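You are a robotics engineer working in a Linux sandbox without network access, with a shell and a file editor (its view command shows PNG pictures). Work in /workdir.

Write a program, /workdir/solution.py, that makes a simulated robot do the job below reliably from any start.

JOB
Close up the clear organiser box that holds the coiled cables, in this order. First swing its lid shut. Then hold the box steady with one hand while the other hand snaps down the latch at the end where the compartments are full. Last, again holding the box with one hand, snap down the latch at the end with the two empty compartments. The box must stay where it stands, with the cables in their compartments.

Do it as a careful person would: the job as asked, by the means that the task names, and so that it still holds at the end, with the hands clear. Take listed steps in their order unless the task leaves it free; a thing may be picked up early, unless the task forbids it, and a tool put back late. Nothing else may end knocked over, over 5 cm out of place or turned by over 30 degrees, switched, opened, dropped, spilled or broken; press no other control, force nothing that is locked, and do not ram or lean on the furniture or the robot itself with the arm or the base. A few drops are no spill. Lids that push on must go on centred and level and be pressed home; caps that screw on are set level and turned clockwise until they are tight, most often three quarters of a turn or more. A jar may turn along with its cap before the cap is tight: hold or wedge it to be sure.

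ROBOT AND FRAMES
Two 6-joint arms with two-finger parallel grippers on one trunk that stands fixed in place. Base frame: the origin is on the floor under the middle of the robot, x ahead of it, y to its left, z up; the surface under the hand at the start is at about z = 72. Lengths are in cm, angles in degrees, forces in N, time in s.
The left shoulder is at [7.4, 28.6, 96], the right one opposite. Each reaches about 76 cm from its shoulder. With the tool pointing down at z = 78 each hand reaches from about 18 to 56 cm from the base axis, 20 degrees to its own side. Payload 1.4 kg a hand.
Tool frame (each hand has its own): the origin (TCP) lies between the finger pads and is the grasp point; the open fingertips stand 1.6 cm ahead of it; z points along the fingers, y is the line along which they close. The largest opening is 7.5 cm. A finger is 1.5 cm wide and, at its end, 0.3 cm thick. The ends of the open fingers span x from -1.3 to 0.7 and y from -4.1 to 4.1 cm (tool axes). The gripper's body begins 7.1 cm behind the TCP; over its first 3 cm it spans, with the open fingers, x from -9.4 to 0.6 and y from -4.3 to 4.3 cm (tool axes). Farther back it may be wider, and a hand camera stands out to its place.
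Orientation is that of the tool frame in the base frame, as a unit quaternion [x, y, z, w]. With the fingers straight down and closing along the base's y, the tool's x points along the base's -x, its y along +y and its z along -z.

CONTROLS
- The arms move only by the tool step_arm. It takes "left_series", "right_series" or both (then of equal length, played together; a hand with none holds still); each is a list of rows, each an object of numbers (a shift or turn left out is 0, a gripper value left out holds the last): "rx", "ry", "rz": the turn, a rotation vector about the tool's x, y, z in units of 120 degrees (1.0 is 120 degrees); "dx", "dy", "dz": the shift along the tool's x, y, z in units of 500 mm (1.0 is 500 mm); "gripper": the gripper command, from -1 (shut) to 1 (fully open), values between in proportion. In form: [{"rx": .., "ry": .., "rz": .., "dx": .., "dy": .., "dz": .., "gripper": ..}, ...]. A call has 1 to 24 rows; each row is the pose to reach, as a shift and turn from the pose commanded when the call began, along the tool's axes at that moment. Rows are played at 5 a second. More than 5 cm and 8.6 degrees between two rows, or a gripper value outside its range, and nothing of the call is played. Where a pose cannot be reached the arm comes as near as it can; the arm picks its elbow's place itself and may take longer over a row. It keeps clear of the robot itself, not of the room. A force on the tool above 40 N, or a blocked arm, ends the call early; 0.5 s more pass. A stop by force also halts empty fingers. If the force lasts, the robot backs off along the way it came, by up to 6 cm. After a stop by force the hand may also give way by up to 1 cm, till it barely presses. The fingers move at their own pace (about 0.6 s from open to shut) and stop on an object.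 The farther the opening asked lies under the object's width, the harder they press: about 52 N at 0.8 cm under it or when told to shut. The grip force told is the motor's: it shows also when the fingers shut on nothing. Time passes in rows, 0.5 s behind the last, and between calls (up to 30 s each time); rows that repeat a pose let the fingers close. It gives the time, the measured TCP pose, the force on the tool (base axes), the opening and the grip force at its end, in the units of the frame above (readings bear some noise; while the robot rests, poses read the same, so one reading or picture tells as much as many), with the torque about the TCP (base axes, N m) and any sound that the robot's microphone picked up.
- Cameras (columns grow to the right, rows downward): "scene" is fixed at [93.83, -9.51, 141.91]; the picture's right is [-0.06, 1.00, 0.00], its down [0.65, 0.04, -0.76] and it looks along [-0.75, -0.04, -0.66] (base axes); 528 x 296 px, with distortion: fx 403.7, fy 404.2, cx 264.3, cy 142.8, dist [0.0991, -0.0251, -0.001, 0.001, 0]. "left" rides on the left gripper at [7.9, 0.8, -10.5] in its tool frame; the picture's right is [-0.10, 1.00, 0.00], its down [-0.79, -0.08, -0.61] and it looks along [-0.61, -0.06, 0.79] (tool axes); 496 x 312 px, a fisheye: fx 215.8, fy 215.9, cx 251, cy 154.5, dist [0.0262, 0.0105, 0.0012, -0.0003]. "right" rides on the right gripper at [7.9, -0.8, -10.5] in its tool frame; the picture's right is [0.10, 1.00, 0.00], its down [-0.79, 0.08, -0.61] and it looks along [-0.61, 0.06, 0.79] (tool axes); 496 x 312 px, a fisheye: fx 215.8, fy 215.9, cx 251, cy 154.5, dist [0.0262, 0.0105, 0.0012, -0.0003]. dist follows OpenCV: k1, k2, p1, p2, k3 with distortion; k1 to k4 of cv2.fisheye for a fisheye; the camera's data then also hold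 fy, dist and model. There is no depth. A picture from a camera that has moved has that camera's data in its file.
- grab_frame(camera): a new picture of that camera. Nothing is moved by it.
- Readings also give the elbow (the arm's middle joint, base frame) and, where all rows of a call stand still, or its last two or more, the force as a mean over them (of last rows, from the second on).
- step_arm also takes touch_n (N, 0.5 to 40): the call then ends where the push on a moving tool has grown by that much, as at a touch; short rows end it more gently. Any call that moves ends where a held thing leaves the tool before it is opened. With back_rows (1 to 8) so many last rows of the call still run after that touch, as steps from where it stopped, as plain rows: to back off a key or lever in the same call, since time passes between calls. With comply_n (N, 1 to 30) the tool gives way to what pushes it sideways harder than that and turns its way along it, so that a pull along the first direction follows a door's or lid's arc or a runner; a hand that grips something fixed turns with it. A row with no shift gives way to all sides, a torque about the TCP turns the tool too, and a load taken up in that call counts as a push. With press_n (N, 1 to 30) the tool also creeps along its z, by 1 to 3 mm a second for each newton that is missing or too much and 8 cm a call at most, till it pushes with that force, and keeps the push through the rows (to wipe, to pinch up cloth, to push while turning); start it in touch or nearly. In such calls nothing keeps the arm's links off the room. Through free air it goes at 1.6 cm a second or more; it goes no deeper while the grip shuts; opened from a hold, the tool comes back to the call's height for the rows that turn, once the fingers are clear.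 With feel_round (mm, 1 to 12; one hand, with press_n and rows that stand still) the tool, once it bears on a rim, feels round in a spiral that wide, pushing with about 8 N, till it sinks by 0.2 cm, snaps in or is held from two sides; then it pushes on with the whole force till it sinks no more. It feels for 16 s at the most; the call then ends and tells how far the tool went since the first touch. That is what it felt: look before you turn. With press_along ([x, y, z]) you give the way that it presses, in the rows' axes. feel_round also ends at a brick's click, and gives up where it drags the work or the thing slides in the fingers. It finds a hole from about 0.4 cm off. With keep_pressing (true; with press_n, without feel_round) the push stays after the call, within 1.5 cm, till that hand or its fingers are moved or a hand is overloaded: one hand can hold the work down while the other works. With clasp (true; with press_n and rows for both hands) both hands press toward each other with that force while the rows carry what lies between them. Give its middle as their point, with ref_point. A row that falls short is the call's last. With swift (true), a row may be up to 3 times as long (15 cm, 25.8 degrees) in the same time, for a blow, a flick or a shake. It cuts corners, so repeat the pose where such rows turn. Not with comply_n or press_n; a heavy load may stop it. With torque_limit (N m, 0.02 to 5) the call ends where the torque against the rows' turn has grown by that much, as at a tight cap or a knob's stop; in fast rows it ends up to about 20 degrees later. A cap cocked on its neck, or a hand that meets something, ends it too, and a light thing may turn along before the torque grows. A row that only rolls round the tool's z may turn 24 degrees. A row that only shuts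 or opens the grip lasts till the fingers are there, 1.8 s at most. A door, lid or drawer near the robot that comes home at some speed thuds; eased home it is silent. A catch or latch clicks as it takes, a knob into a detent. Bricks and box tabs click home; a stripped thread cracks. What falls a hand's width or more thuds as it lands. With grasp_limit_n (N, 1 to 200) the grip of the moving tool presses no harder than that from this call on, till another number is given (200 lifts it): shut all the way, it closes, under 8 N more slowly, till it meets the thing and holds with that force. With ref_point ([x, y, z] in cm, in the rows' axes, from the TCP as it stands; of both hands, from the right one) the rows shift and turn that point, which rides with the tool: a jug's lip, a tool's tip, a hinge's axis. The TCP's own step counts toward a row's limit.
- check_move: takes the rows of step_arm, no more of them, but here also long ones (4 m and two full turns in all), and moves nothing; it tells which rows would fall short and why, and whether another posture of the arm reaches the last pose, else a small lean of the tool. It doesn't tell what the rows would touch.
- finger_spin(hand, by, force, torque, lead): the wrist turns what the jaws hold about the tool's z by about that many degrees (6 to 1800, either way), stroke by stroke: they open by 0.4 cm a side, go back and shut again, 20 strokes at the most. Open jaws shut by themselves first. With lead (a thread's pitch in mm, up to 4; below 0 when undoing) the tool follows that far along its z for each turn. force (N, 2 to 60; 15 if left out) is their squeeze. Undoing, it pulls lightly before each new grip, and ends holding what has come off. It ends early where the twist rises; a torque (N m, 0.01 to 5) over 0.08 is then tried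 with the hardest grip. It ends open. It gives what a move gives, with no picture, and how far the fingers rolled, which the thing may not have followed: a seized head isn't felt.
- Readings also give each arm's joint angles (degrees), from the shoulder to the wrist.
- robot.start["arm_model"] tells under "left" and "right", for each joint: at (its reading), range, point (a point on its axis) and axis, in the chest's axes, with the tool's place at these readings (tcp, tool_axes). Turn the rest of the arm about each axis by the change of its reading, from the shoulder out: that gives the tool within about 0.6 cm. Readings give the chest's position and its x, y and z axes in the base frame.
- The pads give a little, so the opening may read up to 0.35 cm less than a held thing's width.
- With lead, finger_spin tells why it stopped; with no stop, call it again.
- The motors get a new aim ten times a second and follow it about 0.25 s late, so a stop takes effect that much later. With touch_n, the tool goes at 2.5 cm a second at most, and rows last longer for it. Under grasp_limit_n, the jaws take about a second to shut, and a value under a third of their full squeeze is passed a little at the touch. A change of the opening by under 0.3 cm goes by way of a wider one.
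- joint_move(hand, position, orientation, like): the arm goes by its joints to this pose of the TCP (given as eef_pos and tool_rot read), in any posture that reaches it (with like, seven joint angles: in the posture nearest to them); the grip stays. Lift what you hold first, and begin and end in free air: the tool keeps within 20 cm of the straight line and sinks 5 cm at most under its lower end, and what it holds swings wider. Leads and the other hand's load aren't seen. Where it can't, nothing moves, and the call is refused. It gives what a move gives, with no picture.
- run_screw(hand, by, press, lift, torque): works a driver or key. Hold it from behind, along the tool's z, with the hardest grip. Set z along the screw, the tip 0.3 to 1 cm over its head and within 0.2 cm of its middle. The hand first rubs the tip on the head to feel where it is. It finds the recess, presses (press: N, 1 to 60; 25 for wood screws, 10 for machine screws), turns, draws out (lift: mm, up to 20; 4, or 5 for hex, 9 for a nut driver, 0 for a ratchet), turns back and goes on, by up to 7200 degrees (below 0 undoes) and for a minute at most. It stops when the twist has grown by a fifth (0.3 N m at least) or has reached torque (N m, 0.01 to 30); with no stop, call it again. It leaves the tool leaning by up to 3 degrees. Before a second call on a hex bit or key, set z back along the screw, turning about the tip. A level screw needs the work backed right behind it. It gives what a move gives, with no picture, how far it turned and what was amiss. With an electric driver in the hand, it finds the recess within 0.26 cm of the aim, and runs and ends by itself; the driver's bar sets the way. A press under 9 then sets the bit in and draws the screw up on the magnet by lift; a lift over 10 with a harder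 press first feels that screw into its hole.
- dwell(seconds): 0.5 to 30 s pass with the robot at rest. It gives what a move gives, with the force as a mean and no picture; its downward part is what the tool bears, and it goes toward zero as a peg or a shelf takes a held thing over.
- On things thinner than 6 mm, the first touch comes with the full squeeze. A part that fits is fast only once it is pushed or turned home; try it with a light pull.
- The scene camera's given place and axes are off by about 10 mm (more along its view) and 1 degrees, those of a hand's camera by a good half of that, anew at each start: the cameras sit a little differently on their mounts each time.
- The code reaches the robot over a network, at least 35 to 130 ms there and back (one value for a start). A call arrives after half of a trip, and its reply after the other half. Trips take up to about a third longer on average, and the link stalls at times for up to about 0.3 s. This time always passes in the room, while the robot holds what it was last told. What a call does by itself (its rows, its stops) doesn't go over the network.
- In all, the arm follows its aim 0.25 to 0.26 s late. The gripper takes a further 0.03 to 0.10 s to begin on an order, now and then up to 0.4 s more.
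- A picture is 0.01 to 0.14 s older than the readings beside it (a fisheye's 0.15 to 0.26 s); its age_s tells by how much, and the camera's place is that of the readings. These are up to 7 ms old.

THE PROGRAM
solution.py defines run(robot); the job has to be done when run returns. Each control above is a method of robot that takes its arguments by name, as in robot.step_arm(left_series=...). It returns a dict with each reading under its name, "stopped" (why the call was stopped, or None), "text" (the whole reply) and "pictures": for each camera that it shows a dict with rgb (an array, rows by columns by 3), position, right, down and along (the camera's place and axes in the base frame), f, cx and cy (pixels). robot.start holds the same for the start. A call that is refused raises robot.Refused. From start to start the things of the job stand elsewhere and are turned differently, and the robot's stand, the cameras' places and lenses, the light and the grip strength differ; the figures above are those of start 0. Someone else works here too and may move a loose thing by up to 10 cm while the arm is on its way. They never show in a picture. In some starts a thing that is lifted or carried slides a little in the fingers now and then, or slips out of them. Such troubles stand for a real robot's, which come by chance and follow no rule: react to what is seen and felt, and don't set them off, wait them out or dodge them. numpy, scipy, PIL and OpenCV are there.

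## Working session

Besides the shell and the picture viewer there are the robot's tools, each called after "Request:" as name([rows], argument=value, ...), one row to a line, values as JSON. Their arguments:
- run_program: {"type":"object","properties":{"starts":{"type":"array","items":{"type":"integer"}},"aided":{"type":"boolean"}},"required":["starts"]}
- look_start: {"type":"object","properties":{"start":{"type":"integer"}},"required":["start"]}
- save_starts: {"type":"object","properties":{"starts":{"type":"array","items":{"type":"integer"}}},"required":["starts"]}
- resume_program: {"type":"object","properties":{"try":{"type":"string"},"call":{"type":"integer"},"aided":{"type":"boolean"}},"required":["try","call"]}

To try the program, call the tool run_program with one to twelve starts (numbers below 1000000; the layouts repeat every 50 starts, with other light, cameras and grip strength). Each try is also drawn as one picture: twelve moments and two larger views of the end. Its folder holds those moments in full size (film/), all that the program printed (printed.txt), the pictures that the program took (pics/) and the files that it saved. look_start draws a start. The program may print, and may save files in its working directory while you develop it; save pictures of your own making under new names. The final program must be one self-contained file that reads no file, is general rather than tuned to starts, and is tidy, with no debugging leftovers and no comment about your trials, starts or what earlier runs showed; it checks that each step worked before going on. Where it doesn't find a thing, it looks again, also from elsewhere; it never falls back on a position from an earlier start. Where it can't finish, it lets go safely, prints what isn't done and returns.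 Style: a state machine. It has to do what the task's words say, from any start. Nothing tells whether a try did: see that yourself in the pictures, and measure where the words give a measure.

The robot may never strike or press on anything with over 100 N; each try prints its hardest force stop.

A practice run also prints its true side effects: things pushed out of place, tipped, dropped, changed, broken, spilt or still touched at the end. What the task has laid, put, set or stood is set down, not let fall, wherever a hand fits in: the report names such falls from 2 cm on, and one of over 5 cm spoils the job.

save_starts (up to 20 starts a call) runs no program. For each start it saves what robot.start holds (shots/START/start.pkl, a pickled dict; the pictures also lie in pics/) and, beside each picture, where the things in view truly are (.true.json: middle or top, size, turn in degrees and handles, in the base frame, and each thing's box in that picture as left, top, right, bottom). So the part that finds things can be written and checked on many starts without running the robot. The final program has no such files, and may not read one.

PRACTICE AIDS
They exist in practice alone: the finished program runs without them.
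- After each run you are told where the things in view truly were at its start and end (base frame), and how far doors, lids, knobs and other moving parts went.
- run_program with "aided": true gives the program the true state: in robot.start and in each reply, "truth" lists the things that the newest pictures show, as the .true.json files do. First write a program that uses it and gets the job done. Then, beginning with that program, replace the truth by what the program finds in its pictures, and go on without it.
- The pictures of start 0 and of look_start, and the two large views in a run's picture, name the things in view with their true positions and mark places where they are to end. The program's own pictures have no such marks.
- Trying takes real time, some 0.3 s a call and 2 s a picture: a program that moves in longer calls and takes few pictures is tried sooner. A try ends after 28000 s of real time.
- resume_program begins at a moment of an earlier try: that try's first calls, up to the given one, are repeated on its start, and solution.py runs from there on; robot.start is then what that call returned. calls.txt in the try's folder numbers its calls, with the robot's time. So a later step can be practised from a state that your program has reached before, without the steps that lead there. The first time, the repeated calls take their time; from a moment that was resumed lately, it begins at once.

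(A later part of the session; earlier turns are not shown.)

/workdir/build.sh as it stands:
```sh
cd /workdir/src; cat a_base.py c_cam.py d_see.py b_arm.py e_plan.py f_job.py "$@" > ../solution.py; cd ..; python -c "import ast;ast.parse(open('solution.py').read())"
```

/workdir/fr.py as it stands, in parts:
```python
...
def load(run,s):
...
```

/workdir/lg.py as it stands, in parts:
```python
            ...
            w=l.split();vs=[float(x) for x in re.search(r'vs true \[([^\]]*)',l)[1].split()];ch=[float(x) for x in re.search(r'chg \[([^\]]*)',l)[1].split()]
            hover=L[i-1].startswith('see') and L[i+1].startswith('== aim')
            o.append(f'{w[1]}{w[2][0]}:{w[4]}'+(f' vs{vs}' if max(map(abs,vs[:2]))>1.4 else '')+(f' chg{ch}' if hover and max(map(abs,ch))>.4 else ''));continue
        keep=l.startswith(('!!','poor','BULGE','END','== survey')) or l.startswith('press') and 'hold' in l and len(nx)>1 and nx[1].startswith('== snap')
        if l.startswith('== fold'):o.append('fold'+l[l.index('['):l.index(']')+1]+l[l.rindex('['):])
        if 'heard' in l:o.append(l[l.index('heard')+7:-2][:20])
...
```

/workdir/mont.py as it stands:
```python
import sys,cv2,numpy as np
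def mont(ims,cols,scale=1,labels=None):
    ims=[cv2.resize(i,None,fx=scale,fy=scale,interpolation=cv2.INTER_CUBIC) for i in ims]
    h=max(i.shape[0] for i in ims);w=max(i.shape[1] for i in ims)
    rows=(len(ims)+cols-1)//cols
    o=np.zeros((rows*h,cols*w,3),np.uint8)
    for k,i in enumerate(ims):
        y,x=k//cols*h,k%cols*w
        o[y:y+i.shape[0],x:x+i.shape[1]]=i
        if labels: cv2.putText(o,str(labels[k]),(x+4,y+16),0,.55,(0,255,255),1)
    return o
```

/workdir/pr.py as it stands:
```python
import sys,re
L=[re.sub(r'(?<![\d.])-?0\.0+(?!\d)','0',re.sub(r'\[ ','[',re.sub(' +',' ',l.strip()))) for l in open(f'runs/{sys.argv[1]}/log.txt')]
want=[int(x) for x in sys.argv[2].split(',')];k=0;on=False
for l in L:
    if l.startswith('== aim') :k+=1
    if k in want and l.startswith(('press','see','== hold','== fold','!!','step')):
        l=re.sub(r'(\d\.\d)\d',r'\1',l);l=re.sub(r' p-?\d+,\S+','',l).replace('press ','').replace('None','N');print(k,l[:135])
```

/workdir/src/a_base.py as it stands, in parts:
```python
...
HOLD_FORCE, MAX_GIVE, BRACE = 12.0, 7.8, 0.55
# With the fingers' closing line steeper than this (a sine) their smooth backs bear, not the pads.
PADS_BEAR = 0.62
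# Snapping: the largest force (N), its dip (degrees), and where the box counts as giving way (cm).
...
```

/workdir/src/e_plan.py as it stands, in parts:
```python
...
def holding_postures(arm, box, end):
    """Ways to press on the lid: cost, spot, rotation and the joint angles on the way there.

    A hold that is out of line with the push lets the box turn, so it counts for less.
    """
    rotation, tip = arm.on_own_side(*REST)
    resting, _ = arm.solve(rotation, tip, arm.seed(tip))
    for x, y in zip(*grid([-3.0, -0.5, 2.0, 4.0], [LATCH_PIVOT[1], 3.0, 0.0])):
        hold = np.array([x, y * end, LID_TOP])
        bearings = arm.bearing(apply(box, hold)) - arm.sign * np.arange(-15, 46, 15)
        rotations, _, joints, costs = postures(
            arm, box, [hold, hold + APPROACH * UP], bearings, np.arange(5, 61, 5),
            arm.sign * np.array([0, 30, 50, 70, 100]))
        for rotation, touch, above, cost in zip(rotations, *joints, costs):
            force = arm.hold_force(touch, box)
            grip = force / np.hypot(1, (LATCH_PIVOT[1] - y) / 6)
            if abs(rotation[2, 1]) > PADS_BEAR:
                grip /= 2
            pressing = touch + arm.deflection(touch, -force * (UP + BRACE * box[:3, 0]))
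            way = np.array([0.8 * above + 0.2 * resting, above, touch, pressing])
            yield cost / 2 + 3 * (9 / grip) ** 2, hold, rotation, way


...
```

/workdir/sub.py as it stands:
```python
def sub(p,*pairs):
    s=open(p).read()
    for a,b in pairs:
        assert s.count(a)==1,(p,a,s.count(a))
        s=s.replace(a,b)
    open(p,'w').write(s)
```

```bash
cd /workdir; export OMP_NUM_THREADS=1 OPENBLAS_NUM_THREADS=1; python - <<'E'
from sub import sub
sub('src/a_base.py',
("# With the fingers' closing line steeper than this (a sine) their smooth backs bear, not the pads.\nPADS_BEAR = 0.62","# Leaning farther along their closing line (a tangent), the fingers bear on their smooth backs.\nPADS_BEAR = 0.8"))
sub('src/e_plan.py',("if abs(rotation[2, 1]) > PADS_BEAR:","if abs(rotation[2, 1] / rotation[2, 2]) > PADS_BEAR:"))
sub('lg.py',("        if l.startswith('== fold')","        if l.startswith('FELT'):o.append('felt'+l[5:l.index(']')+1])\n        if l.startswith('== fold')"),("hover=L[i-1].startswith('see') and","hover=L[i-1].startswith(('see','FELT')) and"),("max(map(abs,ch))>.4","max(map(abs,ch))>0"))
E
python plan_test.py 16 17 19 20 37 24 | cut -d'|' -f2-; cat src/x_fric.py
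```

```text
 L b-40 t40 r-120 e87 / R b76 t45 r-50 e54 (-0,3) F5 g5 gap3 l-8.2 | L b-10 t45 r-105 e103 / R b87 t40 r0 e59 (-3,6) F7 g7 gap4 r-8.1 13s
 L b-40 t40 r-120 e88 / R b44 t35 r0 e60 (-3,3) F6 g6 gap3 l-8.0 | L b-30 t30 r-120 e77 / R b81 t40 r0 e68 (-0,6) F7 g7 gap3 r-8.2 14s
 L b-50 t45 r60 e74 / R b70 t40 r-50 e55 (-3,0) F5 g4 gap2 l-8.7 | L b-20 t55 r-60 e78 / R b81 t45 r-30 e64 (-3,6) F6 g6 gap2 r-8.2 14s
 L b-40 t40 r-120 e88 / R b92 t45 r-50 e60 (-3,3) F6 g5 gap4 l-8.0 | L b0 t30 r-90 e82 / R b83 t45 r-30 e64 (2,6) F6 g6 gap2 r-8.1 15s
 L b-40 t40 r-120 e98 / R b96 t45 r-50 e57 (-3,3) F6 g5 gap4 l-8.0 | L b-10 t40 r-105 e110 / R b91 t40 r0 e65 (-3,6) F7 g7 gap4 l-8.0 14s
 L b-40 t40 r-120 e94 / R b89 t45 r-50 e67 (-0,3) F6 g5 gap5 l-8.0 | L b-30 t30 r-120 e85 / R b83 t40 r0 e70 (-0,6) F7 g7 gap3 r-8.2 14s


np.set_printoptions(precision=2,suppress=True,linewidth=200)
def run(robot):
    J=Job(robot);L,R=J.arms;s=J.prepare
    while s!=J.aim_at_flap:s=s()
    J.look_closely(R,tool_rotation(10,20,-90),np.array([0,-2,12.]),SHUT);J.stand_back();box=J.box
    def tb(rep):
        for t in rep.get('truth') or []:
            if t['name']=='clear organiser box':return t['centre'][:2],t['yaw']
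    L.park(REST)
    hold=np.array([0,-7.5,LID_TOP]);R.come_near(box,tool_rotation(R.bearing(apply(box,hold))+40,15,0),hold+9*UP,SHUT,J.flaps);R.way_out=[9*UP]
    print('feel',R.feel_for(hold));R.ease(R.loaded(R.tip,-12*UP))
    L.come_near(box,tool_rotation(-70,35,0),np.array([1,7,11.]),SHUT,J.flaps);Lb=L.box
    for t,r in [(25,0),(40,0),(25,35),(40,35),(45,50),(25,70),(40,70),(50,70),(55,70),(50,90),(55,100),(40,90),(45,120),(35,180),(40,-35),(50,-70)]:
        rot=tool_rotation(heading(box)-65,t,r);sp=np.array([1.5,5.5,LID_TOP])
        try:
            L.travel(rot,apply(Lb,sp+8*UP));L.way_out=[8*UP]
            h=L.feel_for(sp);tip=L.tip;o=[]
            L.ease(L.loaded(tip,-5.5*UP));u0=L.spot()[0]
            for k in (1,2,3,4):
                L.ease(L.loaded(tip,-5.5*UP-k*box[:3,0]));e=L.exerted()@box[:3,:3];o.append('%.1f:%.2f'%(u0-L.spot()[0],np.hypot(*e[:2])/-e[2]))
            print(t,r,'h%.2f'%h,*o,'e%.0f'%np.degrees(L.joints[2]))
        except (Setback,robot.Refused) as e:print(t,r,str(e)[:90])
        try:
            L.ease(L.joints);L.glide(L.tip+8*UP,2.5)
        except (Setback,robot.Refused) as e:print('up',str(e)[:90])
    J.holder=R;L.way_out=[];J.stand_back()
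```

```bash
cd /workdir; sh build.sh x_dev.py
```

```text
(no output)
```

Request:
run_program(starts=[82,56,69,37], aided=true)

```text
start 82: the program ran to its end; ended at 213 s after 131 calls; force stops 0; side effects: none; picture: runs/030_start82/film.png
truly, at the start (base frame, cm): organiser box lid middle [55.2, 13.3, 81.3], turned to 86.3 degrees (shut 0.0, open 200.0); clear organiser box middle [48.4, 15.1, 73.3], turned -105.0 degrees; coiled ivory cable small plug middle [43.0, 15.7, 73.6], turned 160.0 degrees; front left coiled white cable wide plug middle [45.9, 22.8, 73.4], turned 18.0 degrees; right bench drawer middle [28.0, -20.7, 59.3], slid to 0.0 (shut 0.0, open 36.0); red cable middle [65.5, -41.0, 72.2]; coiled ivory cable middle [45.4, 16.1, 72.7]; front left coiled white cable middle [47.4, 22.0, 72.7]; coiled ivory cable wide plug middle [47.0, 15.3, 73.3], turned -166.0 degrees; front left coiled white cable small plug middle [49.2, 23.7, 73.4], turned 19.0 degrees; back left coiled white cable small plug middle [52.2, 22.7, 73.5], turned 109.0 degrees; back middle coiled white cable wide plug middle [50.2, 14.3, 73.3], turned 23.0 degrees; back left coiled white cable wide plug middle [53.0, 19.1, 73.6], turned 113.0 degrees; back middle coiled white cable small plug middle [53.2, 15.8, 73.4], turned 27.0 degrees; back left coiled white cable middle [53.6, 21.0, 72.7]; back middle coiled white cable middle [51.8, 13.9, 72.7]
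truly, at the end (base frame, cm): organiser box lid middle [48.6, 14.9, 75.3], turned to -0.0 degrees (shut 0.0, open 200.0); clear organiser box middle [48.4, 15.0, 73.3], turned -104.0 degrees; left organiser box latch middle [43.6, 22.0, 74.4], turned to 0.0 degrees (shut 0.0, open 110.0); right organiser box latch middle [40.8, 11.1, 74.4], turned to 0.0 degrees (shut 0.0, open 110.0); front left coiled white cable wide plug middle [45.8, 22.5, 73.3], turned 22.0 degrees; front left coiled white cable small plug middle [49.3, 23.5, 73.4], turned 15.0 degrees; front left coiled white cable middle [47.3, 21.9, 72.7]; back left coiled white cable small plug middle [52.1, 22.8, 73.4], turned 108.0 degrees; coiled ivory cable small plug middle [43.0, 15.5, 73.5], turned 161.0 degrees; coiled ivory cable middle [45.4, 15.9, 72.7]; back left coiled white cable middle [53.5, 20.9, 72.7]; back left coiled white cable wide plug middle [53.0, 19.1, 73.4], turned 114.0 degrees; coiled ivory cable wide plug middle [47.0, 15.2, 73.3], turned -164.0 degrees; right white pillow middle [19.4, -69.7, 79.4]; back middle coiled white cable wide plug middle [50.2, 14.2, 73.3], turned 25.0 degrees; back middle coiled white cable small plug middle [53.3, 15.7, 73.3], turned 24.0 degrees
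truly, parts that move: organiser box lid turns from 0 (shut) to 200 (open) degrees: 86.3 at the start, -0 to 86.3 on the way, -0 at the end; right bench drawer slides from 0 (shut) to 360 (open) mm: 0 at the start, 0 to 0 on the way, 0 at the end; left organiser box latch turns from 0 (shut) to 110 (open) degrees: 88 at the start, 0 to 88 on the way, 0 at the end; left bench drawer slides from 0 (shut) to 360 (open) mm: 0 at the start, 0 to 0 on the way, 0 at the end; right organiser box latch turns from 0 (shut) to 110 (open) degrees: 89.6 at the start, -0 to 89.6 on the way, 0 at the end
The box is closed up.

start 56: the program ran to its end; ended at 213 s after 134 calls; force stops 0; side effects: none; picture: runs/030_start56/film.png
truly, at the start (base frame, cm): organiser box lid middle [55.7, 5.7, 81.3], turned to 86.3 degrees (shut 0.0, open 200.0); clear organiser box middle [49.0, 7.4, 73.3], turned -105.0 degrees; front left coiled white cable wide plug middle [46.3, 15.3, 73.4], turned 14.0 degrees; coiled ivory cable middle [46.1, 8.4, 72.7]; front left coiled white cable middle [47.9, 14.5, 72.7]; coiled ivory cable wide plug middle [47.6, 6.9, 73.4], turned -174.0 degrees; front left coiled white cable small plug middle [49.8, 16.1, 73.4], turned 19.0 degrees; back middle coiled white cable wide plug middle [50.8, 6.9, 73.4], turned 21.0 degrees; back left coiled white cable wide plug middle [53.6, 11.5, 73.6], turned 114.0 degrees; back left coiled white cable middle [54.1, 13.3, 72.7]; back middle coiled white cable middle [52.4, 6.3, 72.7]; right bench drawer middle [24.5, -24.2, 59.3], slid to 0.0 (shut 0.0, open 36.0)
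truly, at the end (base frame, cm): organiser box lid middle [49.9, 7.0, 75.3], turned to -0.0 degrees (shut 0.0, open 200.0); clear organiser box middle [49.7, 7.1, 73.3], turned -105.0 degrees; left organiser box latch middle [45.0, 14.2, 74.4], turned to 0.0 degrees (shut 0.0, open 110.0); right organiser box latch middle [42.1, 3.3, 74.4], turned to 0.0 degrees (shut 0.0, open 110.0); red cable middle [62.0, -44.5, 72.2]; front left coiled white cable wide plug middle [47.2, 14.9, 73.5], turned 14.0 degrees; front left coiled white cable small plug middle [50.8, 15.6, 73.3], turned 13.0 degrees; front left coiled white cable middle [48.7, 14.1, 72.7]; back left coiled white cable small plug middle [53.6, 14.8, 73.6], turned 107.0 degrees; red cable small plug middle [67.7, -46.3, 72.7], turned 160.0 degrees; back left coiled white cable middle [54.9, 12.9, 72.7]; coiled ivory cable small plug middle [44.2, 7.4, 73.4], turned 164.0 degrees; back left coiled white cable wide plug middle [54.5, 11.2, 73.4], turned 117.0 degrees; coiled ivory cable middle [46.8, 8.0, 72.7]; right white pillow middle [15.8, -73.2, 79.4]; coiled ivory cable wide plug middle [48.4, 6.6, 73.4], turned -174.0 degrees
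truly, parts that move: organiser box lid turns from 0 (shut) to 200 (open) degrees: 86.3 at the start, -0 to 86.3 on the way, -0 at the end; right bench drawer slides from 0 (shut) to 360 (open) mm: 0 at the start, 0 to 0 on the way, 0 at the end; left bench drawer slides from 0 (shut) to 360 (open) mm: 0 at the start, 0 to 0 on the way, 0 at the end; left organiser box latch turns from 0 (shut) to 110 (open) degrees: 88 at the start, -0 to 88 on the way, 0 at the end; right organiser box latch turns from 0 (shut) to 110 (open) degrees: 88 at the start, 0 to 88 on the way, 0 at the end
The box is closed up.

start 69: the program ran to its end; ended at 286 s after 189 calls; force stops 0; side effects: none; picture: runs/030_start69/film.png
truly, at the start (base frame, cm): organiser box lid middle [74.0, -5.6, 81.3], turned to 86.2 degrees (shut 0.0, open 200.0); clear organiser box middle [67.3, -3.8, 73.3], turned -105.0 degrees; right bench drawer middle [31.5, -24.2, 59.3], slid to 0.0 (shut 0.0, open 36.0); coiled ivory cable small plug middle [61.9, -3.3, 73.4], turned 161.0 degrees
truly, at the end (base frame, cm): organiser box lid middle [67.6, -3.7, 75.3], turned to -0.0 degrees (shut 0.0, open 200.0); clear organiser box middle [67.5, -3.7, 73.3], turned -105.0 degrees; left organiser box latch middle [62.8, 3.4, 74.4], turned to 0.0 degrees (shut 0.0, open 110.0); right organiser box latch middle [59.8, -7.4, 74.4], turned to 0.0 degrees (shut 0.0, open 110.0); right white pillow middle [22.9, -73.2, 79.4]; red cable middle [69.0, -44.5, 72.2]
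truly, parts that move: organiser box lid turns from 0 (shut) to 200 (open) degrees: 86.2 at the start, -0 to 86.2 on the way, -0 at the end; right bench drawer slides from 0 (shut) to 360 (open) mm: 0 at the start, 0 to 0 on the way, 0 at the end; left bench drawer slides from 0 (shut) to 360 (open) mm: 0 at the start, 0 to 0 on the way, 0 at the end; right organiser box latch turns from 0 (shut) to 110 (open) degrees: 88 at the start, 0 to 88 on the way, 0 at the end; left organiser box latch turns from 0 (shut) to 110 (open) degrees: 88 at the start, 0 to 88 on the way, 0 at the end
Setback: the latch is not surely snapped; it stands out 0.9 cm
The box is closed up.

start 37: the program ran to its end; ended at 523 s after 344 calls; force stops 0; side effects: coil plug c was pushed out of place; coil plug c was pushed out of place; picture: runs/030_start37/film.png
truly, at the start (base frame, cm): organiser box lid middle [66.1, 2.3, 81.3], turned to 86.4 degrees (shut 0.0, open 200.0); clear organiser box middle [59.4, 4.1, 73.3], turned -105.0 degrees; coiled ivory cable small plug middle [52.9, 5.9, 75.2], turned 136.0 degrees; front left coiled white cable wide plug middle [56.8, 12.1, 73.4], turned 14.0 degrees; coiled ivory cable middle [56.4, 5.1, 72.8]; front left coiled white cable middle [58.3, 11.1, 72.7]; front left coiled white cable small plug middle [60.1, 12.8, 73.4], turned 21.0 degrees; coiled ivory cable wide plug middle [58.1, 3.7, 73.5], turned -174.0 degrees; right bench drawer middle [31.5, -24.2, 59.3], slid to 0.0 (shut 0.0, open 36.0)
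truly, at the end (base frame, cm): organiser box lid middle [61.0, 2.8, 75.6], turned to 2.5 degrees (shut 0.0, open 200.0); clear organiser box middle [60.9, 2.9, 73.3], turned -123.0 degrees; right organiser box latch middle [52.3, 1.8, 75.0], turned to 16.0 degrees (shut 0.0, open 110.0); right white pillow middle [22.9, -73.2, 79.4]; red cable middle [69.0, -44.5, 72.2]
truly, parts that move: organiser box lid turns from 0 (shut) to 200 (open) degrees: 86.4 at the start, 2.3 to 86.4 on the way, 2.5 at the end; right bench drawer slides from 0 (shut) to 360 (open) mm: 0 at the start, 0 to 0 on the way, 0 at the end; left bench drawer slides from 0 (shut) to 360 (open) mm: 0 at the start, 0 to 0 on the way, 0 at the end; left organiser box latch turns from 0 (shut) to 110 (open) degrees: 88 at the start, 10.2 to 88 on the way, 16 at the end; right organiser box latch turns from 0 (shut) to 110 (open) degrees: 88 at the start, 9.8 to 88 on the way, 16 at the end
Setback: the latch is not surely snapped; it stands out 1.3 cm
Setback: the latch is not surely snapped; it stands out 1.1 cm
Setback: the latch is not surely snapped; it stands out 0.8 cm
Setback: the latch is not surely snapped; it stands out 1.1 cm
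The box is closed up.
```

```bash
cd /workdir; python lg.py 030; python - <<'E'
import json,glob
for s in range(40):
    T={}
    for f in glob.glob(f'shots/{s}/pics/*.true.json'):
        for t in json.load(open(f))['things']: T[t['name']]=t
    P=[(t.get('foot_top_z',[0,t.get('top_z',0)])[1],t['name']) for t in T.values() if 'cable' in t['name'] and 'red' not in t['name']]
    print(s,len(P),max(P)[0] if P else None,max(P)[1] if P and max(P)[0]>74.7 else '',end=' | ')
E
```

```text
#### 030_start37
  == survey 19.7 [86.4, N, N] d[0. 0.] 0 p0,0 [60.95 3.94] -15.7 true [59.63 4.04] -15.0 lid 86.0 full 0.50
7l:0.57 > == survey 50.4 [2.5, 88, N] d[0. 0.] 0 p0,0,0 [60.9 3.96] -15.2 true [59.63 4.04] -15.0 lid 0 full 0.78
11l:0.40 felt[-0.49 -0.08 0.73] 12l:0.40 chg[0.33, 0.29, -0.17] 13r:0.39 click fold[2.3, 88, 88][-7.52 5.51 1.2 ] click 14l:0.47 > BULGE 1.27 cam [-10.37 8.57 20.69] [2.5, 16.0, 87.9] d[0.1 -0.43] -10 p-10,-14,-13
  !! the latch is not surely snapped; it stands out 1.3 cm
  == survey 129.7 [2.5, 16.0, 87.9] d[0.1 -0.43] -10 p-10,-14,-13 [60.22 3.22] -25.6 true [59.62 3.6 ] -25.0 lid 0 full 1.04
18l:0.41 felt[-0.65 -0.27 0.65] 19l:0.38 chg[0.41, 0.19, -0.28] 20r:0.46 fold[2.4, 16.0, 87.9][-7.66 5.51 1.12] click 21l:0.41 > BULGE 1.08 cam [-9.68 11.75 15.97] [2.5, 16.0, 87.9] d[0.53 -0.54] -15 p-16,-25,-31
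  !! the latch is not surely snapped; it stands out 1.1 cm
  == survey 211.6 [2.5, 16.0, 87.9] d[0.53 -0.54] -15 p-16,-25,-31 [61.08 3.36] -30.1 true [60.01 3.38] -30.0 lid 0 full 1.34
25l:0.40 felt[-0.79 -0.14 0.86] 26l:0.39 chg[0.41, 0.19, -0.1] 27r:0.39 fold[2.3, 16.0, 87.9][-7.52 5.68 1.31] click 28l:0.40 > BULGE 0.94 cam [-9.87 11.6 15.42] [2.5, 16.0, 87.9] d[0.58 -0.75] -19 p-21,-35,-44
29l:0.45 felt[-0.69 -0.43 1.49] 30l:0.43 chg[0.84, 1.03, -0.52] 31r:0.35 click fold[2.4, 16.0, 15.8][-7.59 -5.55 1.25] click 32r:0.45 > BULGE 0.78 cam [-7.79 -5.22 18.88] [2.5, 16.0, 16.0] d[1.21 -0.79] -19 p-23,-42,-44
  !! the latch is not surely snapped; it stands out 0.8 cm
  == survey 363.4 [2.5, 16.0, 16.0] d[1.21 -0.79] -19 p-23,-42,-44 [61.89 2.82] -34.4 true [60.6 2.97] -34.0 lid 0 full 1.73
36l:0.45 felt[-0.66 -0.48 1.09] 37l:0.42 chg[0.9, 0.16, -0.31] 38r:0.36 fold[2.4, 16.0, 16.0][-7.5 -5.57 1.19] click 39l:0.37 > BULGE 1.12 cam [-8.55 5.38 14.91] [2.5, 16.0, 16.0] d[1.65 -0.87] -18 p-23,-43,-43
  !! the latch is not surely snapped; it stands out 1.1 cm
  == survey 446.2 [2.5, 16.0, 16.0] d[1.65 -0.87] -18 p-23,-43,-43 [62.17 2.6 ] -33.6 true [61. 2.77] -33.0 lid 0 full 2.07
43l:0.45 felt[-0.68 -0.64 1.21] 44l:0.42 chg[0.5, 0.27, -0.57] 45r:0.38 fold[2.4, 16.0, 16.0][-7.47 -5.53 1.31] click 46r:0.45 > BULGE 0.77 cam [-8.38 -10.15 20.41] [2.5, 16.0, 16.0] d[1.75 -0.85] -18 p-24,-46,-43
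  END 523.1 [2.5, 16.0, 16.0] d[1.75 -0.85] -18 p-24,-46,-43
#### 030_start56
  == survey 20.7 [86.3, N, N] d[0. 0.] 0 p0,0 [49.09 7.1 ] -16.6 true [49.23 7.34] -15.0 lid 86.0 full 0.46
7l:0.51 vs[2.0, -0.46, 0.06] 8l:0.55 thud > == survey 60.6 [0, 88, N] d[0. 0.] 0 p0,0,-1 [49.16 7.21] -15.4 true [49.23 7.34] -15.0 lid 0 full 0.67
12l:0.45 felt[-0.33 -0.12 0.54] 13l:0.42 chg[0.68, -0.21, -0.13] 14r:0.36 click fold[0, 16.0, 88][-7.59 5.58 1.08] click 15l:0.45 > BULGE 0.29 cam [-9.95 10.15 20.65] [0, 0, 88] d[0.44 -0.09] -1 p-2,-4,-6
16l:0.47 felt[-0.49 -0.33 0.8 ] 17l:0.41 chg[0.71, -0.05, -0.14] 18r:0.39 click fold[0, 0, 16.0][-7.73 -5.53 0.93] click 19l:0.44 > BULGE 0.23 cam [-8.77 -11.76 18.59] [0, 0, 0] d[0.75 -0.11] 0 p-3,-4,-6
  END 213.4 [0, 0, 0] d[0.75 -0.11] 0 p-3,-4,-6
#### 030_start69
  == survey 21.0 [86.2, N, N] d[0. 0.] 0 p [66.5 -4.56] -14.9 true [67.53 -3.86] -15.0 lid 86.0 full 0.49
7r:0.48 thud > == survey 51.3 [0, N, 88] d[0. 0.] 0 p0,0,0 [67.29 -4.57] -16.3 true [67.53 -3.86] -15.0 lid 0 full 1.02
11l:0.37 felt[-0.22 -0.03 0.17] 12l:0.37 chg[0.18, 0.37, -0.06] 13r:0.41 click fold[0, 16.0, 88][-7.71 5.54 0.95] click 14l:0.49 > BULGE 0.37 cam [-6.5 8.36 19.97] [0, 0, 88] d[0.07 0.12] 0 p-2,-3,-1
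15l:0.36 felt[-0.66 -0.36 0.48] 16l:0.40 chg[0.52, 0.05, -0.18] 17r:0.33 fold[0, 0, 35.5][-7.71 -5.59 1.06] click 18r:0.40 > BULGE 0.85 cam [-6.5 -10.13 19.05] [0, 0, 16.0] d[0.07 0.12] 0 p-3,-8,-3
  !! the latch is not surely snapped; it stands out 0.9 cm
  == survey 206.7 [0, 0, 16.0] d[0.07 0.12] 0 p-3,-8,-3 [66.8 -4.17] -15.2 true [67.63 -3.76] -15.0 lid 0 full 1.52
22l:0.41 felt[-0.23 -0.13 0.2 ] 23l:0.41 chg[0.04, -0.1, -0.12] 24r:0.36 fold[0, 0, 16.0][-7.55 -5.52 1.32] click 25l:0.42 > BULGE 0.25 cam [-8.53 2.32 16.73] [0, 0, 0] d[0.17 0.15] 0 p-4,-10,-3
  END 286.1 [0, 0, 0] d[0.17 0.15] 0 p-4,-10,-3
#### 030_start82
  == survey 21.0 [86.3, N, N] d[0. 0.] 0 p0,0,0 [48.89 14.9 ] -15.6 true [48.63 15.04] -15.0 lid 86.0 full 0.69
7l:0.53 thud > == survey 51.6 [0, 88, N] d[0. 0.] 0 p0,-1,0 [49.07 14.75] -16.1 true [48.63 15.04] -15.0 lid 0 full 1.09
11r:0.39 felt[-1.07 -2.11 1.39] 12r:0.32 chg[0.59, 0.72, -0.18] 13l:0.51 fold[0, 41.8, 89.6][-7.59 5.55 1.3 ] click click 14l:0.58 > BULGE 0.33 cam [-6.5 10.15 21.1 ] [0, 0, 89.6] d[0.03 -0.09] 1 p0,-3,-1
15r:0.44 felt[-0.39 -0.7 0.86] 16r:0.40 chg[0.11, 0.71, -0.42] 17l:0.50 click fold[0, 0, 15.5][-7.64 -5.38 1.44] click 18l:0.46 > BULGE 0.35 cam [-6.5 -10.14 20.76] [0, 0, 0] d[0.03 -0.09] 1 p-1,-3,-4
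  END 212.9 [0, 0, 0] d[0.03 -0.09] 1 p-1,-3,-4
0 12 74.0  | 1 10 74.8 back left coiled white cable wide plug | 2 7 74.0  | 3 12 74.5  | 4 12 74.0  | 5 12 74.3  | 6 12 74.2  | 7 12 74.0  | 8 11 74.2  | 9 12 74.0  | 10 12 74.3  | 11 12 74.0  | 12 10 74.0  | 13 12 74.9 back left coiled white cable wide plug | 14 12 74.0  | 15 12 74.2  | 16 6 73.9  | 17 6 73.9  | 18 12 74.1  | 19 0 None  | 20 6 74.4  | 21 9 74.1  | 22 12 74.2  | 23 12 74.3  | 24 7 74.0  | 25 8 74.0  | 26 12 74.0  | 27 11 74.4  | 28 12 74.0  | 29 8 74.0  | 30 12 74.1  | 31 12 74.4  | 32 12 74.1  | 33 12 74.1  | 34 12 75.3 back left coiled white cable wide plug | 35 12 74.2  | 36 9 74.2  | 37 6 75.7 coiled ivory cable small plug | 38 12 74.0  | 39 12 74.0  | 
```

View /workdir/runs/030_start37/film.png

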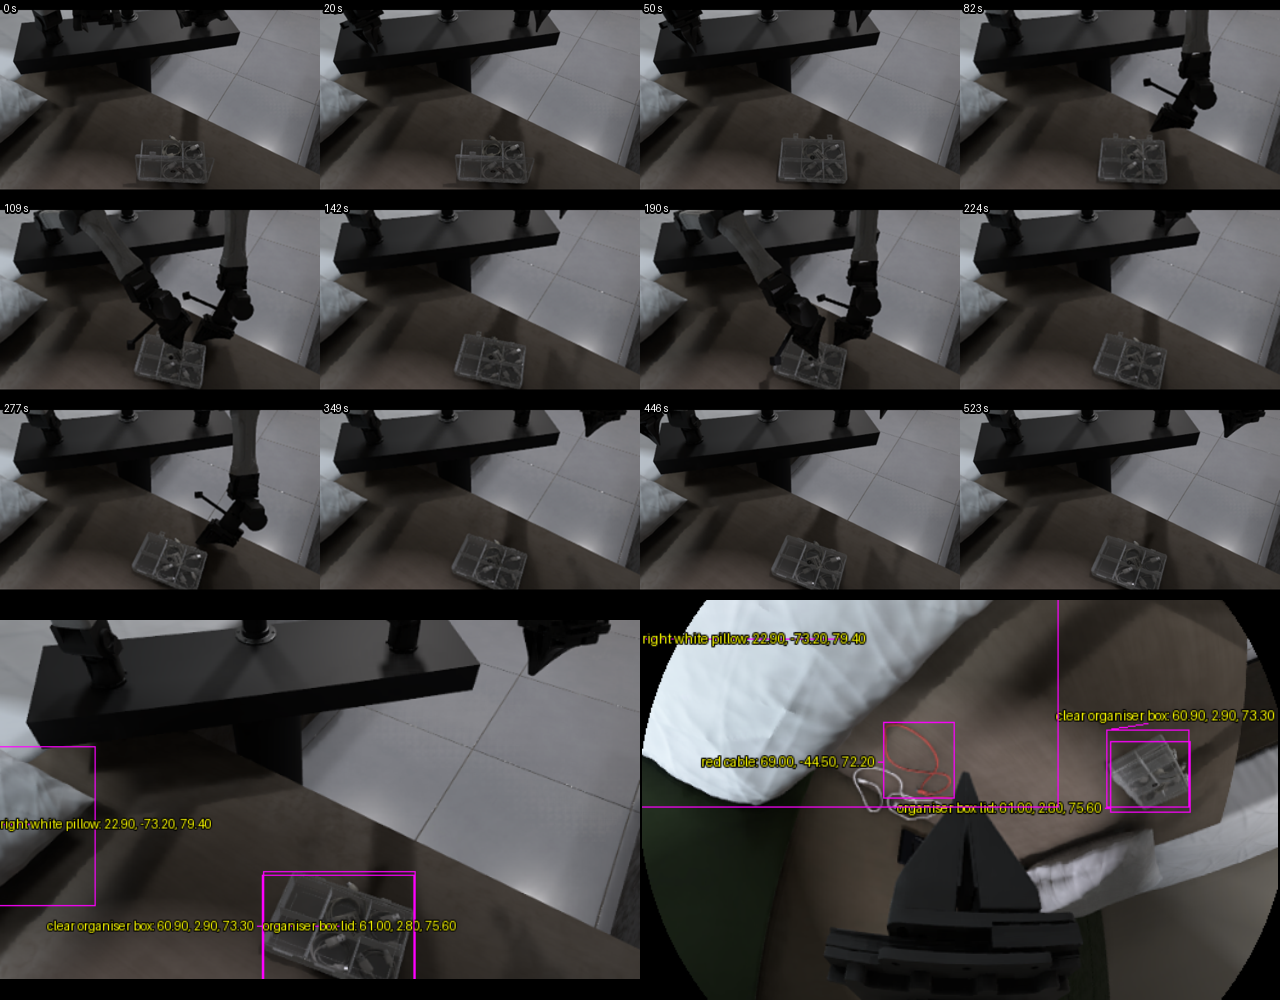

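```bash
cd /workdir; python pr.py 030_start69 2; python pr.py 030_start56 1; cat show.py; python show.py 030_start37 4,7,12,14 3 1.3
```

```text
2 see 17 right q 0.3 lid -0 u0.0 chg [-0.2 0.7 1.2] vs true [-0.3 0.2 1.2] skew [3. -3.4 -1.7] tilt 45 e58
2 right [0, 0, 88.0] d[0.0 0.1] 0 [-1.1 -6.0 3.6] [0.1 0.0 -2.3]
2 right [0, 0, 87.9] d[0.0 0.1] 0 [-1.2 -6.1 3.4] [-0.0 0. -5.1]
2 == hold_box 168.4 [0, 0, 87.9] d[0.0 0.1] 0 [-1.1 -6.0 3.6] [-1.2 -6.1 3.4] [-0.0 0. -5.1]
2 == fold_flap 171.6 [0, 0, 35.5] d[0.0 0.1] 0 [-7.7 -5.5 1.0]
2 left [0, 0, 27.7] d[0.0 0.1] 0 [-7.2 -5.5 1.4] [2.7 -0.7 -2.2] hold [-1.3 -6.0 3.4] [-0.9 -0.3 -4.8]
2 step_arm 173.8 N ['heard: click']
2 left [0, 0, 16.0] d[-0.0 0.1 ] 0 [-7.0 -5.4 1.5] [2.5 -0.4 -1.9] hold [-1.4 -6.0 3.4] [-1.4 -0.2 -4.8]
2 left [0, 0, 15.8] d[-0.0 0.1 ] 0 [-7.0 -5.3 1.5 ] [3.4 -0.3 -2.4] hold [-1.5 -6.0 3.3] [-1.9 -0.2 -5.0]
2 left [0, 0, 15.7] d[-0.0 0.1 ] 0 [-7.0 -5.2 1.4] [4.2 -0.3 -2.9] hold [-1.5 -5.9 3.3] [-2.9 -0.5 -4.7]
2 left [0, 0, 15.6] d[-0.0 0.1 ] 0 [-7.0 -5.2 1.4] [4.9 -0.3 -3.3] hold [-1.6 -6.0 3.3] [-3.1 -0.4 -4.9]
2 left [0, 0, 15.5] d[-0.0 0.1 ] 0 [-7.0 -5.2 1.4] [5.8 -0.2 -3.9] hold [-1.6 -6.0 3.3] [-3.1 -0.3 -4.8 ]
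2 left [0, 0, 15.2] d[-0.0 0.0] -1 [-7. -5.2 1.4] [6.5 -0.2 -4.4 ] hold [-1.6 -6.0 3.3] [-3.1 -0.3 -4.8 ]
2 left [0, 0, 15.1] d[-0.0 0.0] -1 [-6.9 -5.2 1.4] [7.5 -0.2 -4.9] hold [-1.6 -6. 3.3] [-3.1 -0.4 -4.8]
2 left [0, 0, 14.9] d[0.0 0.1] -1 [-6.9 -5.1 1.4 ] [8.3 -0.1 -5.4] hold [-1.6 -6. 3.3] [-3.1 -0.4 -4.8]
2 left [0, 0, 14.4] d[0.0 0.1] -1 [-6.9 -5.1 1.4] [9.2 -0.2 -6.1] hold [-1.6 -6. 3.3] [-3.1 -0.4 -4.8]
2 left [0, 0, 15.5] d[0.0 0.1] -1 [-6.9 -5.3 1.5] [0.3 0.0 -0.2] hold [-1.2 -6.1 3.4] [0. 0.0 -5.6]
2 left [0, 0, 15.6] d[0.0 0.1] -1 [-6.9 -5.3 1.5] [-0.2 0.1 0.1]
2 right [0, 0, 15.9] d[0.0 0.1] 0 [-1.2 -6.1 3.8] [0.0 0.1 -0.5]
2 see 18 right q 0.4 lid -0 u0.0 chg [-1.0 0.7 1.8] vs true [-1.1 0.2 1.8] skew [4.5 -4.4 -1.4] tilt 50 e95
2 !! the latch is not surely snapped; it stands out 0.9 cm
2 see 22 left q 0.4 lid -0 u0.0 chg [0.5 -0.1 1.3] vs true [-0.1 -0.7 1.3] skew [0.9 -1.4 -1.5] tilt 50 e88
2 see 23 left q 0.4 lid -0 u-0.0 chg [0.0 -0.1 -0.1] vs true [-0.3 -0.9 1.4] skew [0.9 -1.4 -2.3] tilt 50 e86
1 see 14 right q 0.3 lid 0 u0.0 chg [0.2 0.7 0.6] vs true [-0.1 0.8 0.6] skew [0.8 -2.6 0.1] tilt 45 e58
1 right [0, 88.0, 88.0] d[0.3 -0.2] -1 [1.5 4.9 3.7] [0.4 0.9 -3.2]
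1 right [0, 88.0, 88.0] d[0.3 -0.2] -1 [1.5 4.7 3.6] [0.2 0.7 -6.3]
1 == hold_box 112.7 [0, 88.0, 88.0] d[0.3 -0.2] -1 [1.5 4.9 3.7] [1.5 4.7 3.6] [0.2 0.7 -6.3]
1 step_arm 114.9 N ['heard: click']
1 == fold_flap 114.9 [0, 16.0, 88.0] d[0.3 -0.2] -1 [-7.5 5.5 1.0]
1 left [0, 15.8, 88.0] d[0.3 -0.2] -1 [-7.4 5.7 1.1] [1.4 -0.8 -1.7] hold [1.3 4.9 3.6] [-0.6 -0.2 -5.7]
1 left [0, 15.4, 88.0] d[0.3 -0.2] -1 [-7.3 5.8 1.0] [2.3 -0.9 -2. ] hold [1.2 4.9 3.6] [-1.4 -0.6 -5.4]
1 left [0, 15.2, 88.0] d[0.3 -0.2] -1 [-7.3 5.9 1.0] [3.4 -1.2 -2.9] hold [1.2 4.9 3.6] [-2.0 -0.6 -5.5]
1 left [0, 12.2, 88.0] d[0.3 -0.2] -1 [-7.2 5.9 1.0] [4.2 -0.9 -3.1 ] hold [1.1 4.9 3.6] [-2.5 -0.2 -5.7]
1 step_arm 119.9 N ['heard: click']
1 left [0, 0, 88.0] d[0.3 -0.2] -1 [-6.8 6.3 0.9] [3.7 -0.8 -1.3] hold [1.0 4.8 3.5] [-2.9 -0.2 -5.9]
1 left [0, 0, 88.0] d[0.3 -0.2] -1 [-6.9 6.3 0.9] [0.7 -0.2 -0.2] hold [1.4 4.7 3.6] [0.2 0.5 -6.5]
1 left [0, 0, 88.0] d[0.3 -0.2] -1 [-6.9 6.3 0.9] [-0.2 0.1 0.3 ]
1 right [0, 0, 88.0] d[0.4 -0.0] -1 [1.6 4.9 3.9] [-0.1 -0.0 -0.9]
1 see 15 left q 0.4 lid -0 u0.0 chg [0.9 0.5 -0.1] vs true [0.4 0.5 -0.1] skew [-2.4 2.2 -3.7] tilt 20 e99
1 see 16 left q 0.4 lid -0 u0 chg [-0.5 -0.4 -0.4] vs true [-0.0 0.0 -0.4] skew [-0. -1.1 -2.3] tilt 35 e135
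1 see 17 left q 0.4 lid -0 u0.0 chg [0.7 -0.0 -0.1] vs true [-0.1 -0.2 0.2] skew [0.5 0.7 -1.3] tilt 35 e137
import sys,glob,pickle
from mont import *
run=sys.argv[1];sel=sys.argv[2].split(',') if len(sys.argv)>2 and sys.argv[2]!='all' else None
cols=int(sys.argv[3]) if len(sys.argv)>3 else 3;sc=float(sys.argv[4]) if len(sys.argv)>4 else 1
fs=sorted(glob.glob(f'runs/{run}/snap_*.pkl',recursive=True))
if sel: fs=[f for f in fs if str(int(f.split('snap_')[1][:3])) in sel]
ims=[(255*(pickle.load(open(f,'rb'))['pic']['rgb'][:,:,::-1]/255.)**.75).astype(np.uint8) for f in fs]
cv2.imwrite('v/a.png',mont(ims,cols,sc,[f.split('/')[1][:3]+' '+f.split('snap_')[1][:-4] for f in fs]))
```

Request:
save_starts(starts=[87,137,187,84,134,63,113,51])

```text
shots/87: start.pkl, pics/000_scene.true.json, pics/000_right.true.json, pics/000_left.true.json
shots/137: start.pkl, pics/000_scene.true.json, pics/000_right.true.json, pics/000_left.true.json
shots/187: start.pkl, pics/000_scene.true.json, pics/000_right.true.json, pics/000_left.true.json
shots/84: start.pkl, pics/000_scene.true.json, pics/000_right.true.json, pics/000_left.true.json
shots/134: start.pkl, pics/000_scene.true.json, pics/000_right.true.json, pics/000_left.true.json
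shots/63: start.pkl, pics/000_scene.true.json, pics/000_right.true.json, pics/000_left.true.json
shots/113: start.pkl, pics/000_scene.true.json, pics/000_right.true.json, pics/000_left.true.json
shots/51: start.pkl, pics/000_scene.true.json, pics/000_right.true.json, pics/000_left.true.json
```

View /workdir/v/a.png

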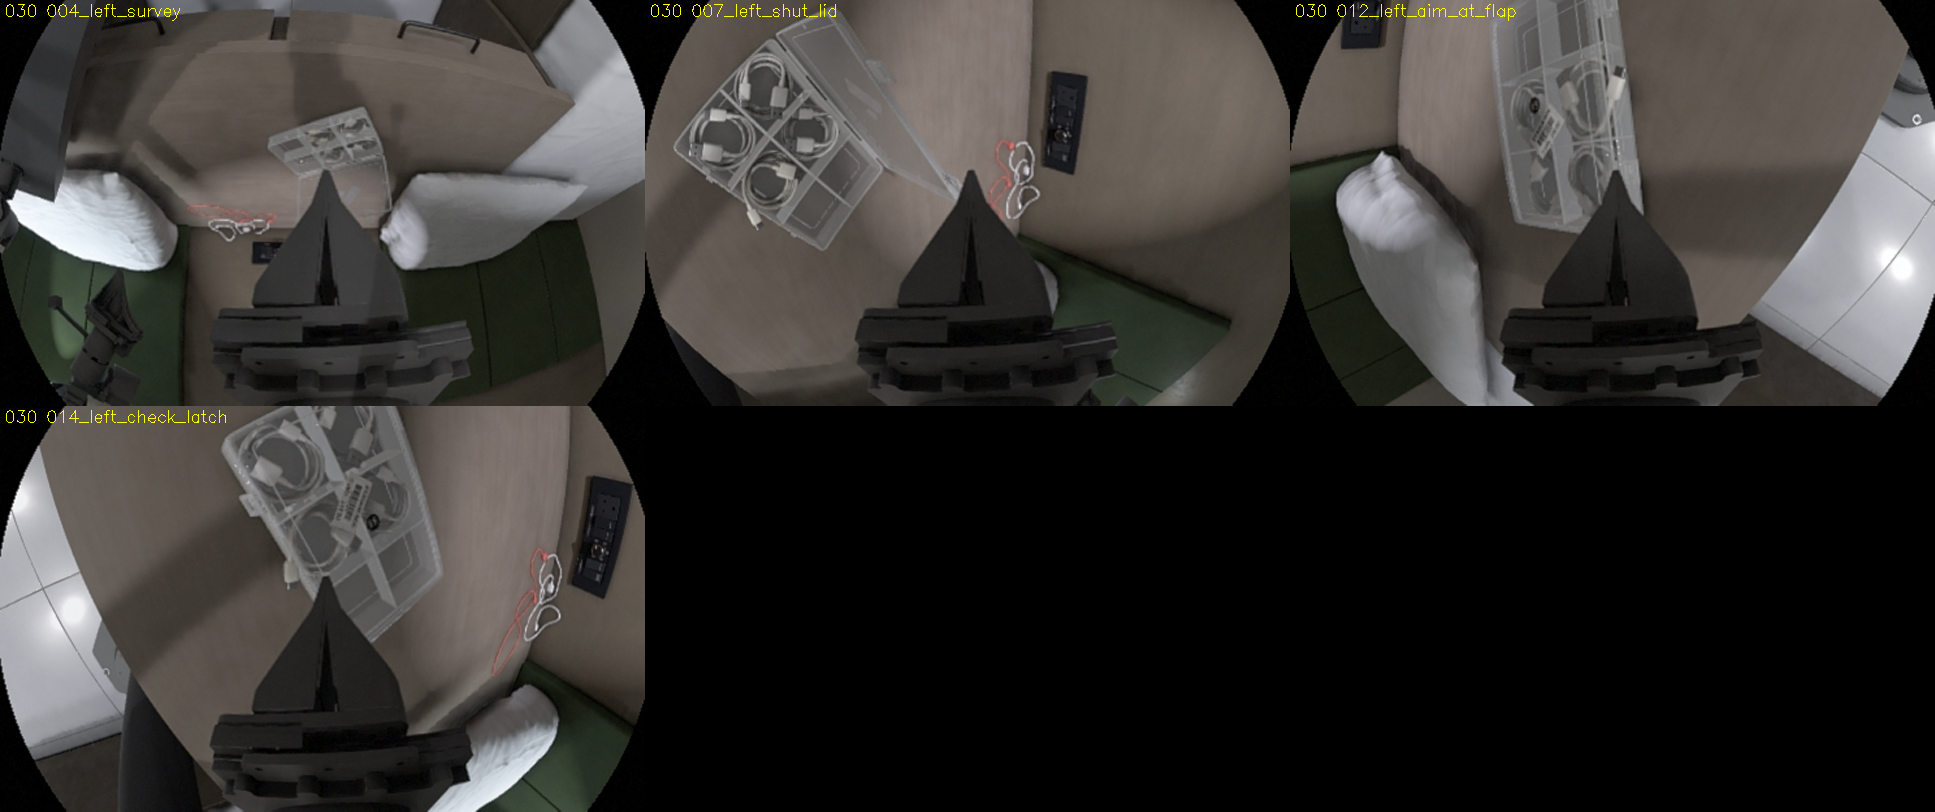

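```bash
cd /workdir; python - <<'E'
import json,glob
for s in (37,87,137,187,34,84,134,13,63,113,1,51):
    T={}
    for f in glob.glob(f'shots/{s}/pics/*.true.json'):
        for t in json.load(open(f))['things']: T[t['name']]=t
    P=[(t.get('foot_top_z',[0,t.get('top_z',0)])[1],t['name'],t['centre'],t.get('yaw'),t.get('tilt')) for t in T.values() if 'cable' in t['name'] and 'red' not in t['name']]
    print(s,len(P),max(P) if P else None,T['clear organiser box']['centre'])
E
```

```text
37 6 (75.7, 'coiled ivory cable small plug', [52.9, 5.9, 75.2], 136.0, 99) [59.4, 4.1, 73.3]
87 7 (75.7, 'coiled ivory cable small plug', [52.9, 5.9, 75.2], 136.0, 99) [59.4, 4.1, 73.3]
137 8 (75.7, 'coiled ivory cable small plug', [52.9, 5.9, 75.2], 136.0, 99) [59.4, 4.1, 73.3]
187 6 (75.7, 'coiled ivory cable small plug', [52.9, 5.9, 75.2], 136.0, 99) [59.4, 4.1, 73.3]
34 12 (75.3, 'back left coiled white cable wide plug', [52.1, -5.8, 74.5], 157.0, 104) [45.4, -9.5, 73.3]
84 11 (75.3, 'back left coiled white cable wide plug', [52.1, -5.8, 74.5], 157.0, 104) [45.4, -9.5, 73.3]
134 12 (75.3, 'back left coiled white cable wide plug', [52.1, -5.8, 74.5], 157.0, 104) [45.4, -9.5, 73.3]
13 12 (74.9, 'back left coiled white cable wide plug', [52.9, -2.8, 74.2], 116.0, 98) [48.0, -6.9, 73.3]
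63 12 (74.9, 'back left coiled white cable wide plug', [52.9, -2.8, 74.2], 116.0, 98) [48.0, -6.9, 73.3]
113 12 (74.9, 'back left coiled white cable wide plug', [52.9, -2.8, 74.2], 116.0, 98) [48.0, -6.9, 73.3]
1 10 (74.8, 'back left coiled white cable wide plug', [52.2, 20.3, 74.1], 117.0, 99) [47.4, 16.2, 73.3]
51 10 (74.8, 'back left coiled white cable wide plug', [52.2, 20.3, 74.1], 117.0, 99) [47.4, 16.2, 73.3]
```

```bash
cd /workdir; grep -n "" runs/030_start69/calls.txt | awk -F: '{print $2}' | awk '$0 ~ /17[5-9]\.|18[0-2]\./' | cut -c1-100; python lg.py 030_start69 full | grep -E "see 1[56]|FELT"; cat > solution.py <<'E'
import pickle
def run(robot):
    for c in ('left','right','scene'):
        robot.grab_frame(camera=c)
E
```

```text
115 175.8 s step_arm
116 176.8 s step_arm
117 177.8 s step_arm
118 178.7 s step_arm
119 179.7 s step_arm
120 180.9 s step_arm
121 181.9 s step_arm
FELT [-0.22 -0.03 0.17] at [-4.53 5.56 3.25] F [0.68 -0.64 -0.87] e68 [0, 88, 88] d[0. 0.] 0 p0,0,0
see 15 left q 0.36 lid -0 u0.08 chg [-0.02 0.15 1.08] vs true [-0.11 -0.5 1.08] skew [-0.1 -2.9 -1.5] tilt 50 e83
FELT [-0.66 -0.36 0.48] at [-3.98 -5.42 3.25] F [2.84 -2.05 -3.45] e70 [0, 0, 88] d[0.07 0.12] 0 p-2,-3,-1
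see 16 left q 0.40 lid -0 u0.02 chg [0.52 0.05 -0.18] vs true [-0.24 -0.81 1.38] skew [0. -1.8 -1.5] tilt 50 e85
FELT [-0.23 -0.13 0.2 ] at [-4.57 -5.61 3.25] F [3.05 -1.86 -3.12] e73 [0, 0, 16.0] d[0.17 0.15] 0 p-3,-8,-3
```

Request:
resume_program(try="030_start69", call=120, aided=true)

```text
start 69: the program ran to its end; ended at 180 s after 3 calls; force stops 0; side effects: cable box is still touched; cable box lid is still touched; cable box latch right is still touched; picture: runs/032_start69/film.png
truly, at the start (base frame, cm): organiser box lid middle [74.0, -5.6, 81.3], turned to 86.2 degrees (shut 0.0, open 200.0); clear organiser box middle [67.3, -3.8, 73.3], turned -105.0 degrees; right bench drawer middle [31.5, -24.2, 59.3], slid to 0.0 (shut 0.0, open 36.0); coiled ivory cable small plug middle [61.9, -3.3, 73.4], turned 161.0 degrees
truly, at the end (base frame, cm): organiser box lid middle [67.5, -3.8, 75.3], turned to -0.0 degrees (shut 0.0, open 200.0); clear organiser box middle [67.3, -3.7, 73.3], turned -105.0 degrees; right organiser box latch middle [59.6, -7.4, 74.4], turned to -0.0 degrees (shut 0.0, open 110.0); coiled ivory cable small plug middle [61.9, -3.2, 73.5], turned 161.0 degrees; coiled ivory cable middle [64.4, -2.7, 72.7]; coiled ivory cable wide plug middle [65.9, -3.5, 73.4], turned -166.0 degrees; back middle coiled white cable wide plug middle [69.2, -4.7, 73.4], turned 28.0 degrees; back middle coiled white cable middle [70.7, -4.9, 72.7]; back middle coiled white cable small plug middle [72.3, -3.1, 73.3], turned 23.0 degrees; front left coiled white cable wide plug middle [64.8, 4.0, 73.4], turned 16.0 degrees; front left coiled white cable middle [66.3, 3.3, 72.7]; back left coiled white cable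 wide plug middle [72.0, 0.4, 73.4], turned 114.0 degrees; front left coiled white cable small plug middle [68.2, 4.9, 73.3], turned 17.0 degrees; back left coiled white cable middle [72.5, 2.1, 72.7]; back left coiled white cable small plug middle [71.2, 4.0, 73.5], turned 107.0 degrees; red cable wide plug middle [82.2, -39.8, 72.4], turned -170.0 degrees
truly, parts that move: organiser box lid turns from 0 (shut) to 200 (open) degrees: 86.2 at the start, -0 to 86.2 on the way, -0 at the end; right bench drawer slides from 0 (shut) to 360 (open) mm: 0 at the start, 0 to 0 on the way, 0 at the end; left bench drawer slides from 0 (shut) to 360 (open) mm: 0 at the start, 0 to 0 on the way, 0 at the end; socket switch turns from -7 (shut) to 7 (open) degrees: -7 at the start, -7 to -7 on the way, -7 at the end; right organiser box latch turns from 0 (shut) to 110 (open) degrees: -0 at the start, -0 to -0 on the way, -0 at the end
```

```bash
cd /workdir; ls runs/032_start69 runs/032_start69/pics | head -30; python - <<'E'
import cv2,glob,numpy as np
fs=sorted(glob.glob('/workdir/runs/032_start69/pics/*.png'))[-3:];print(fs)
ims=[]
for f in fs:
    im=cv2.imread(f)
    if 'scene' in f: continue
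    im=im[40:220,150:350];im=(255*np.clip(im/np.percentile(im,99.5),0,1)**.8).astype(np.uint8);ims.append(cv2.resize(im,None,fx=4,fy=4,interpolation=cv2.INTER_CUBIC))
cv2.imwrite('v/a.png',np.hstack(ims))
E
```

```text
runs/032_start69:
calls.txt
film
film.png
pics
printed.txt
solution.py

runs/032_start69/pics:
146_left.json
146_left.png
147_right.json
147_right.png
148_scene.json
148_scene.png
['/workdir/runs/032_start69/pics/146_left.png', '/workdir/runs/032_start69/pics/147_right.png', '/workdir/runs/032_start69/pics/148_scene.png']
```

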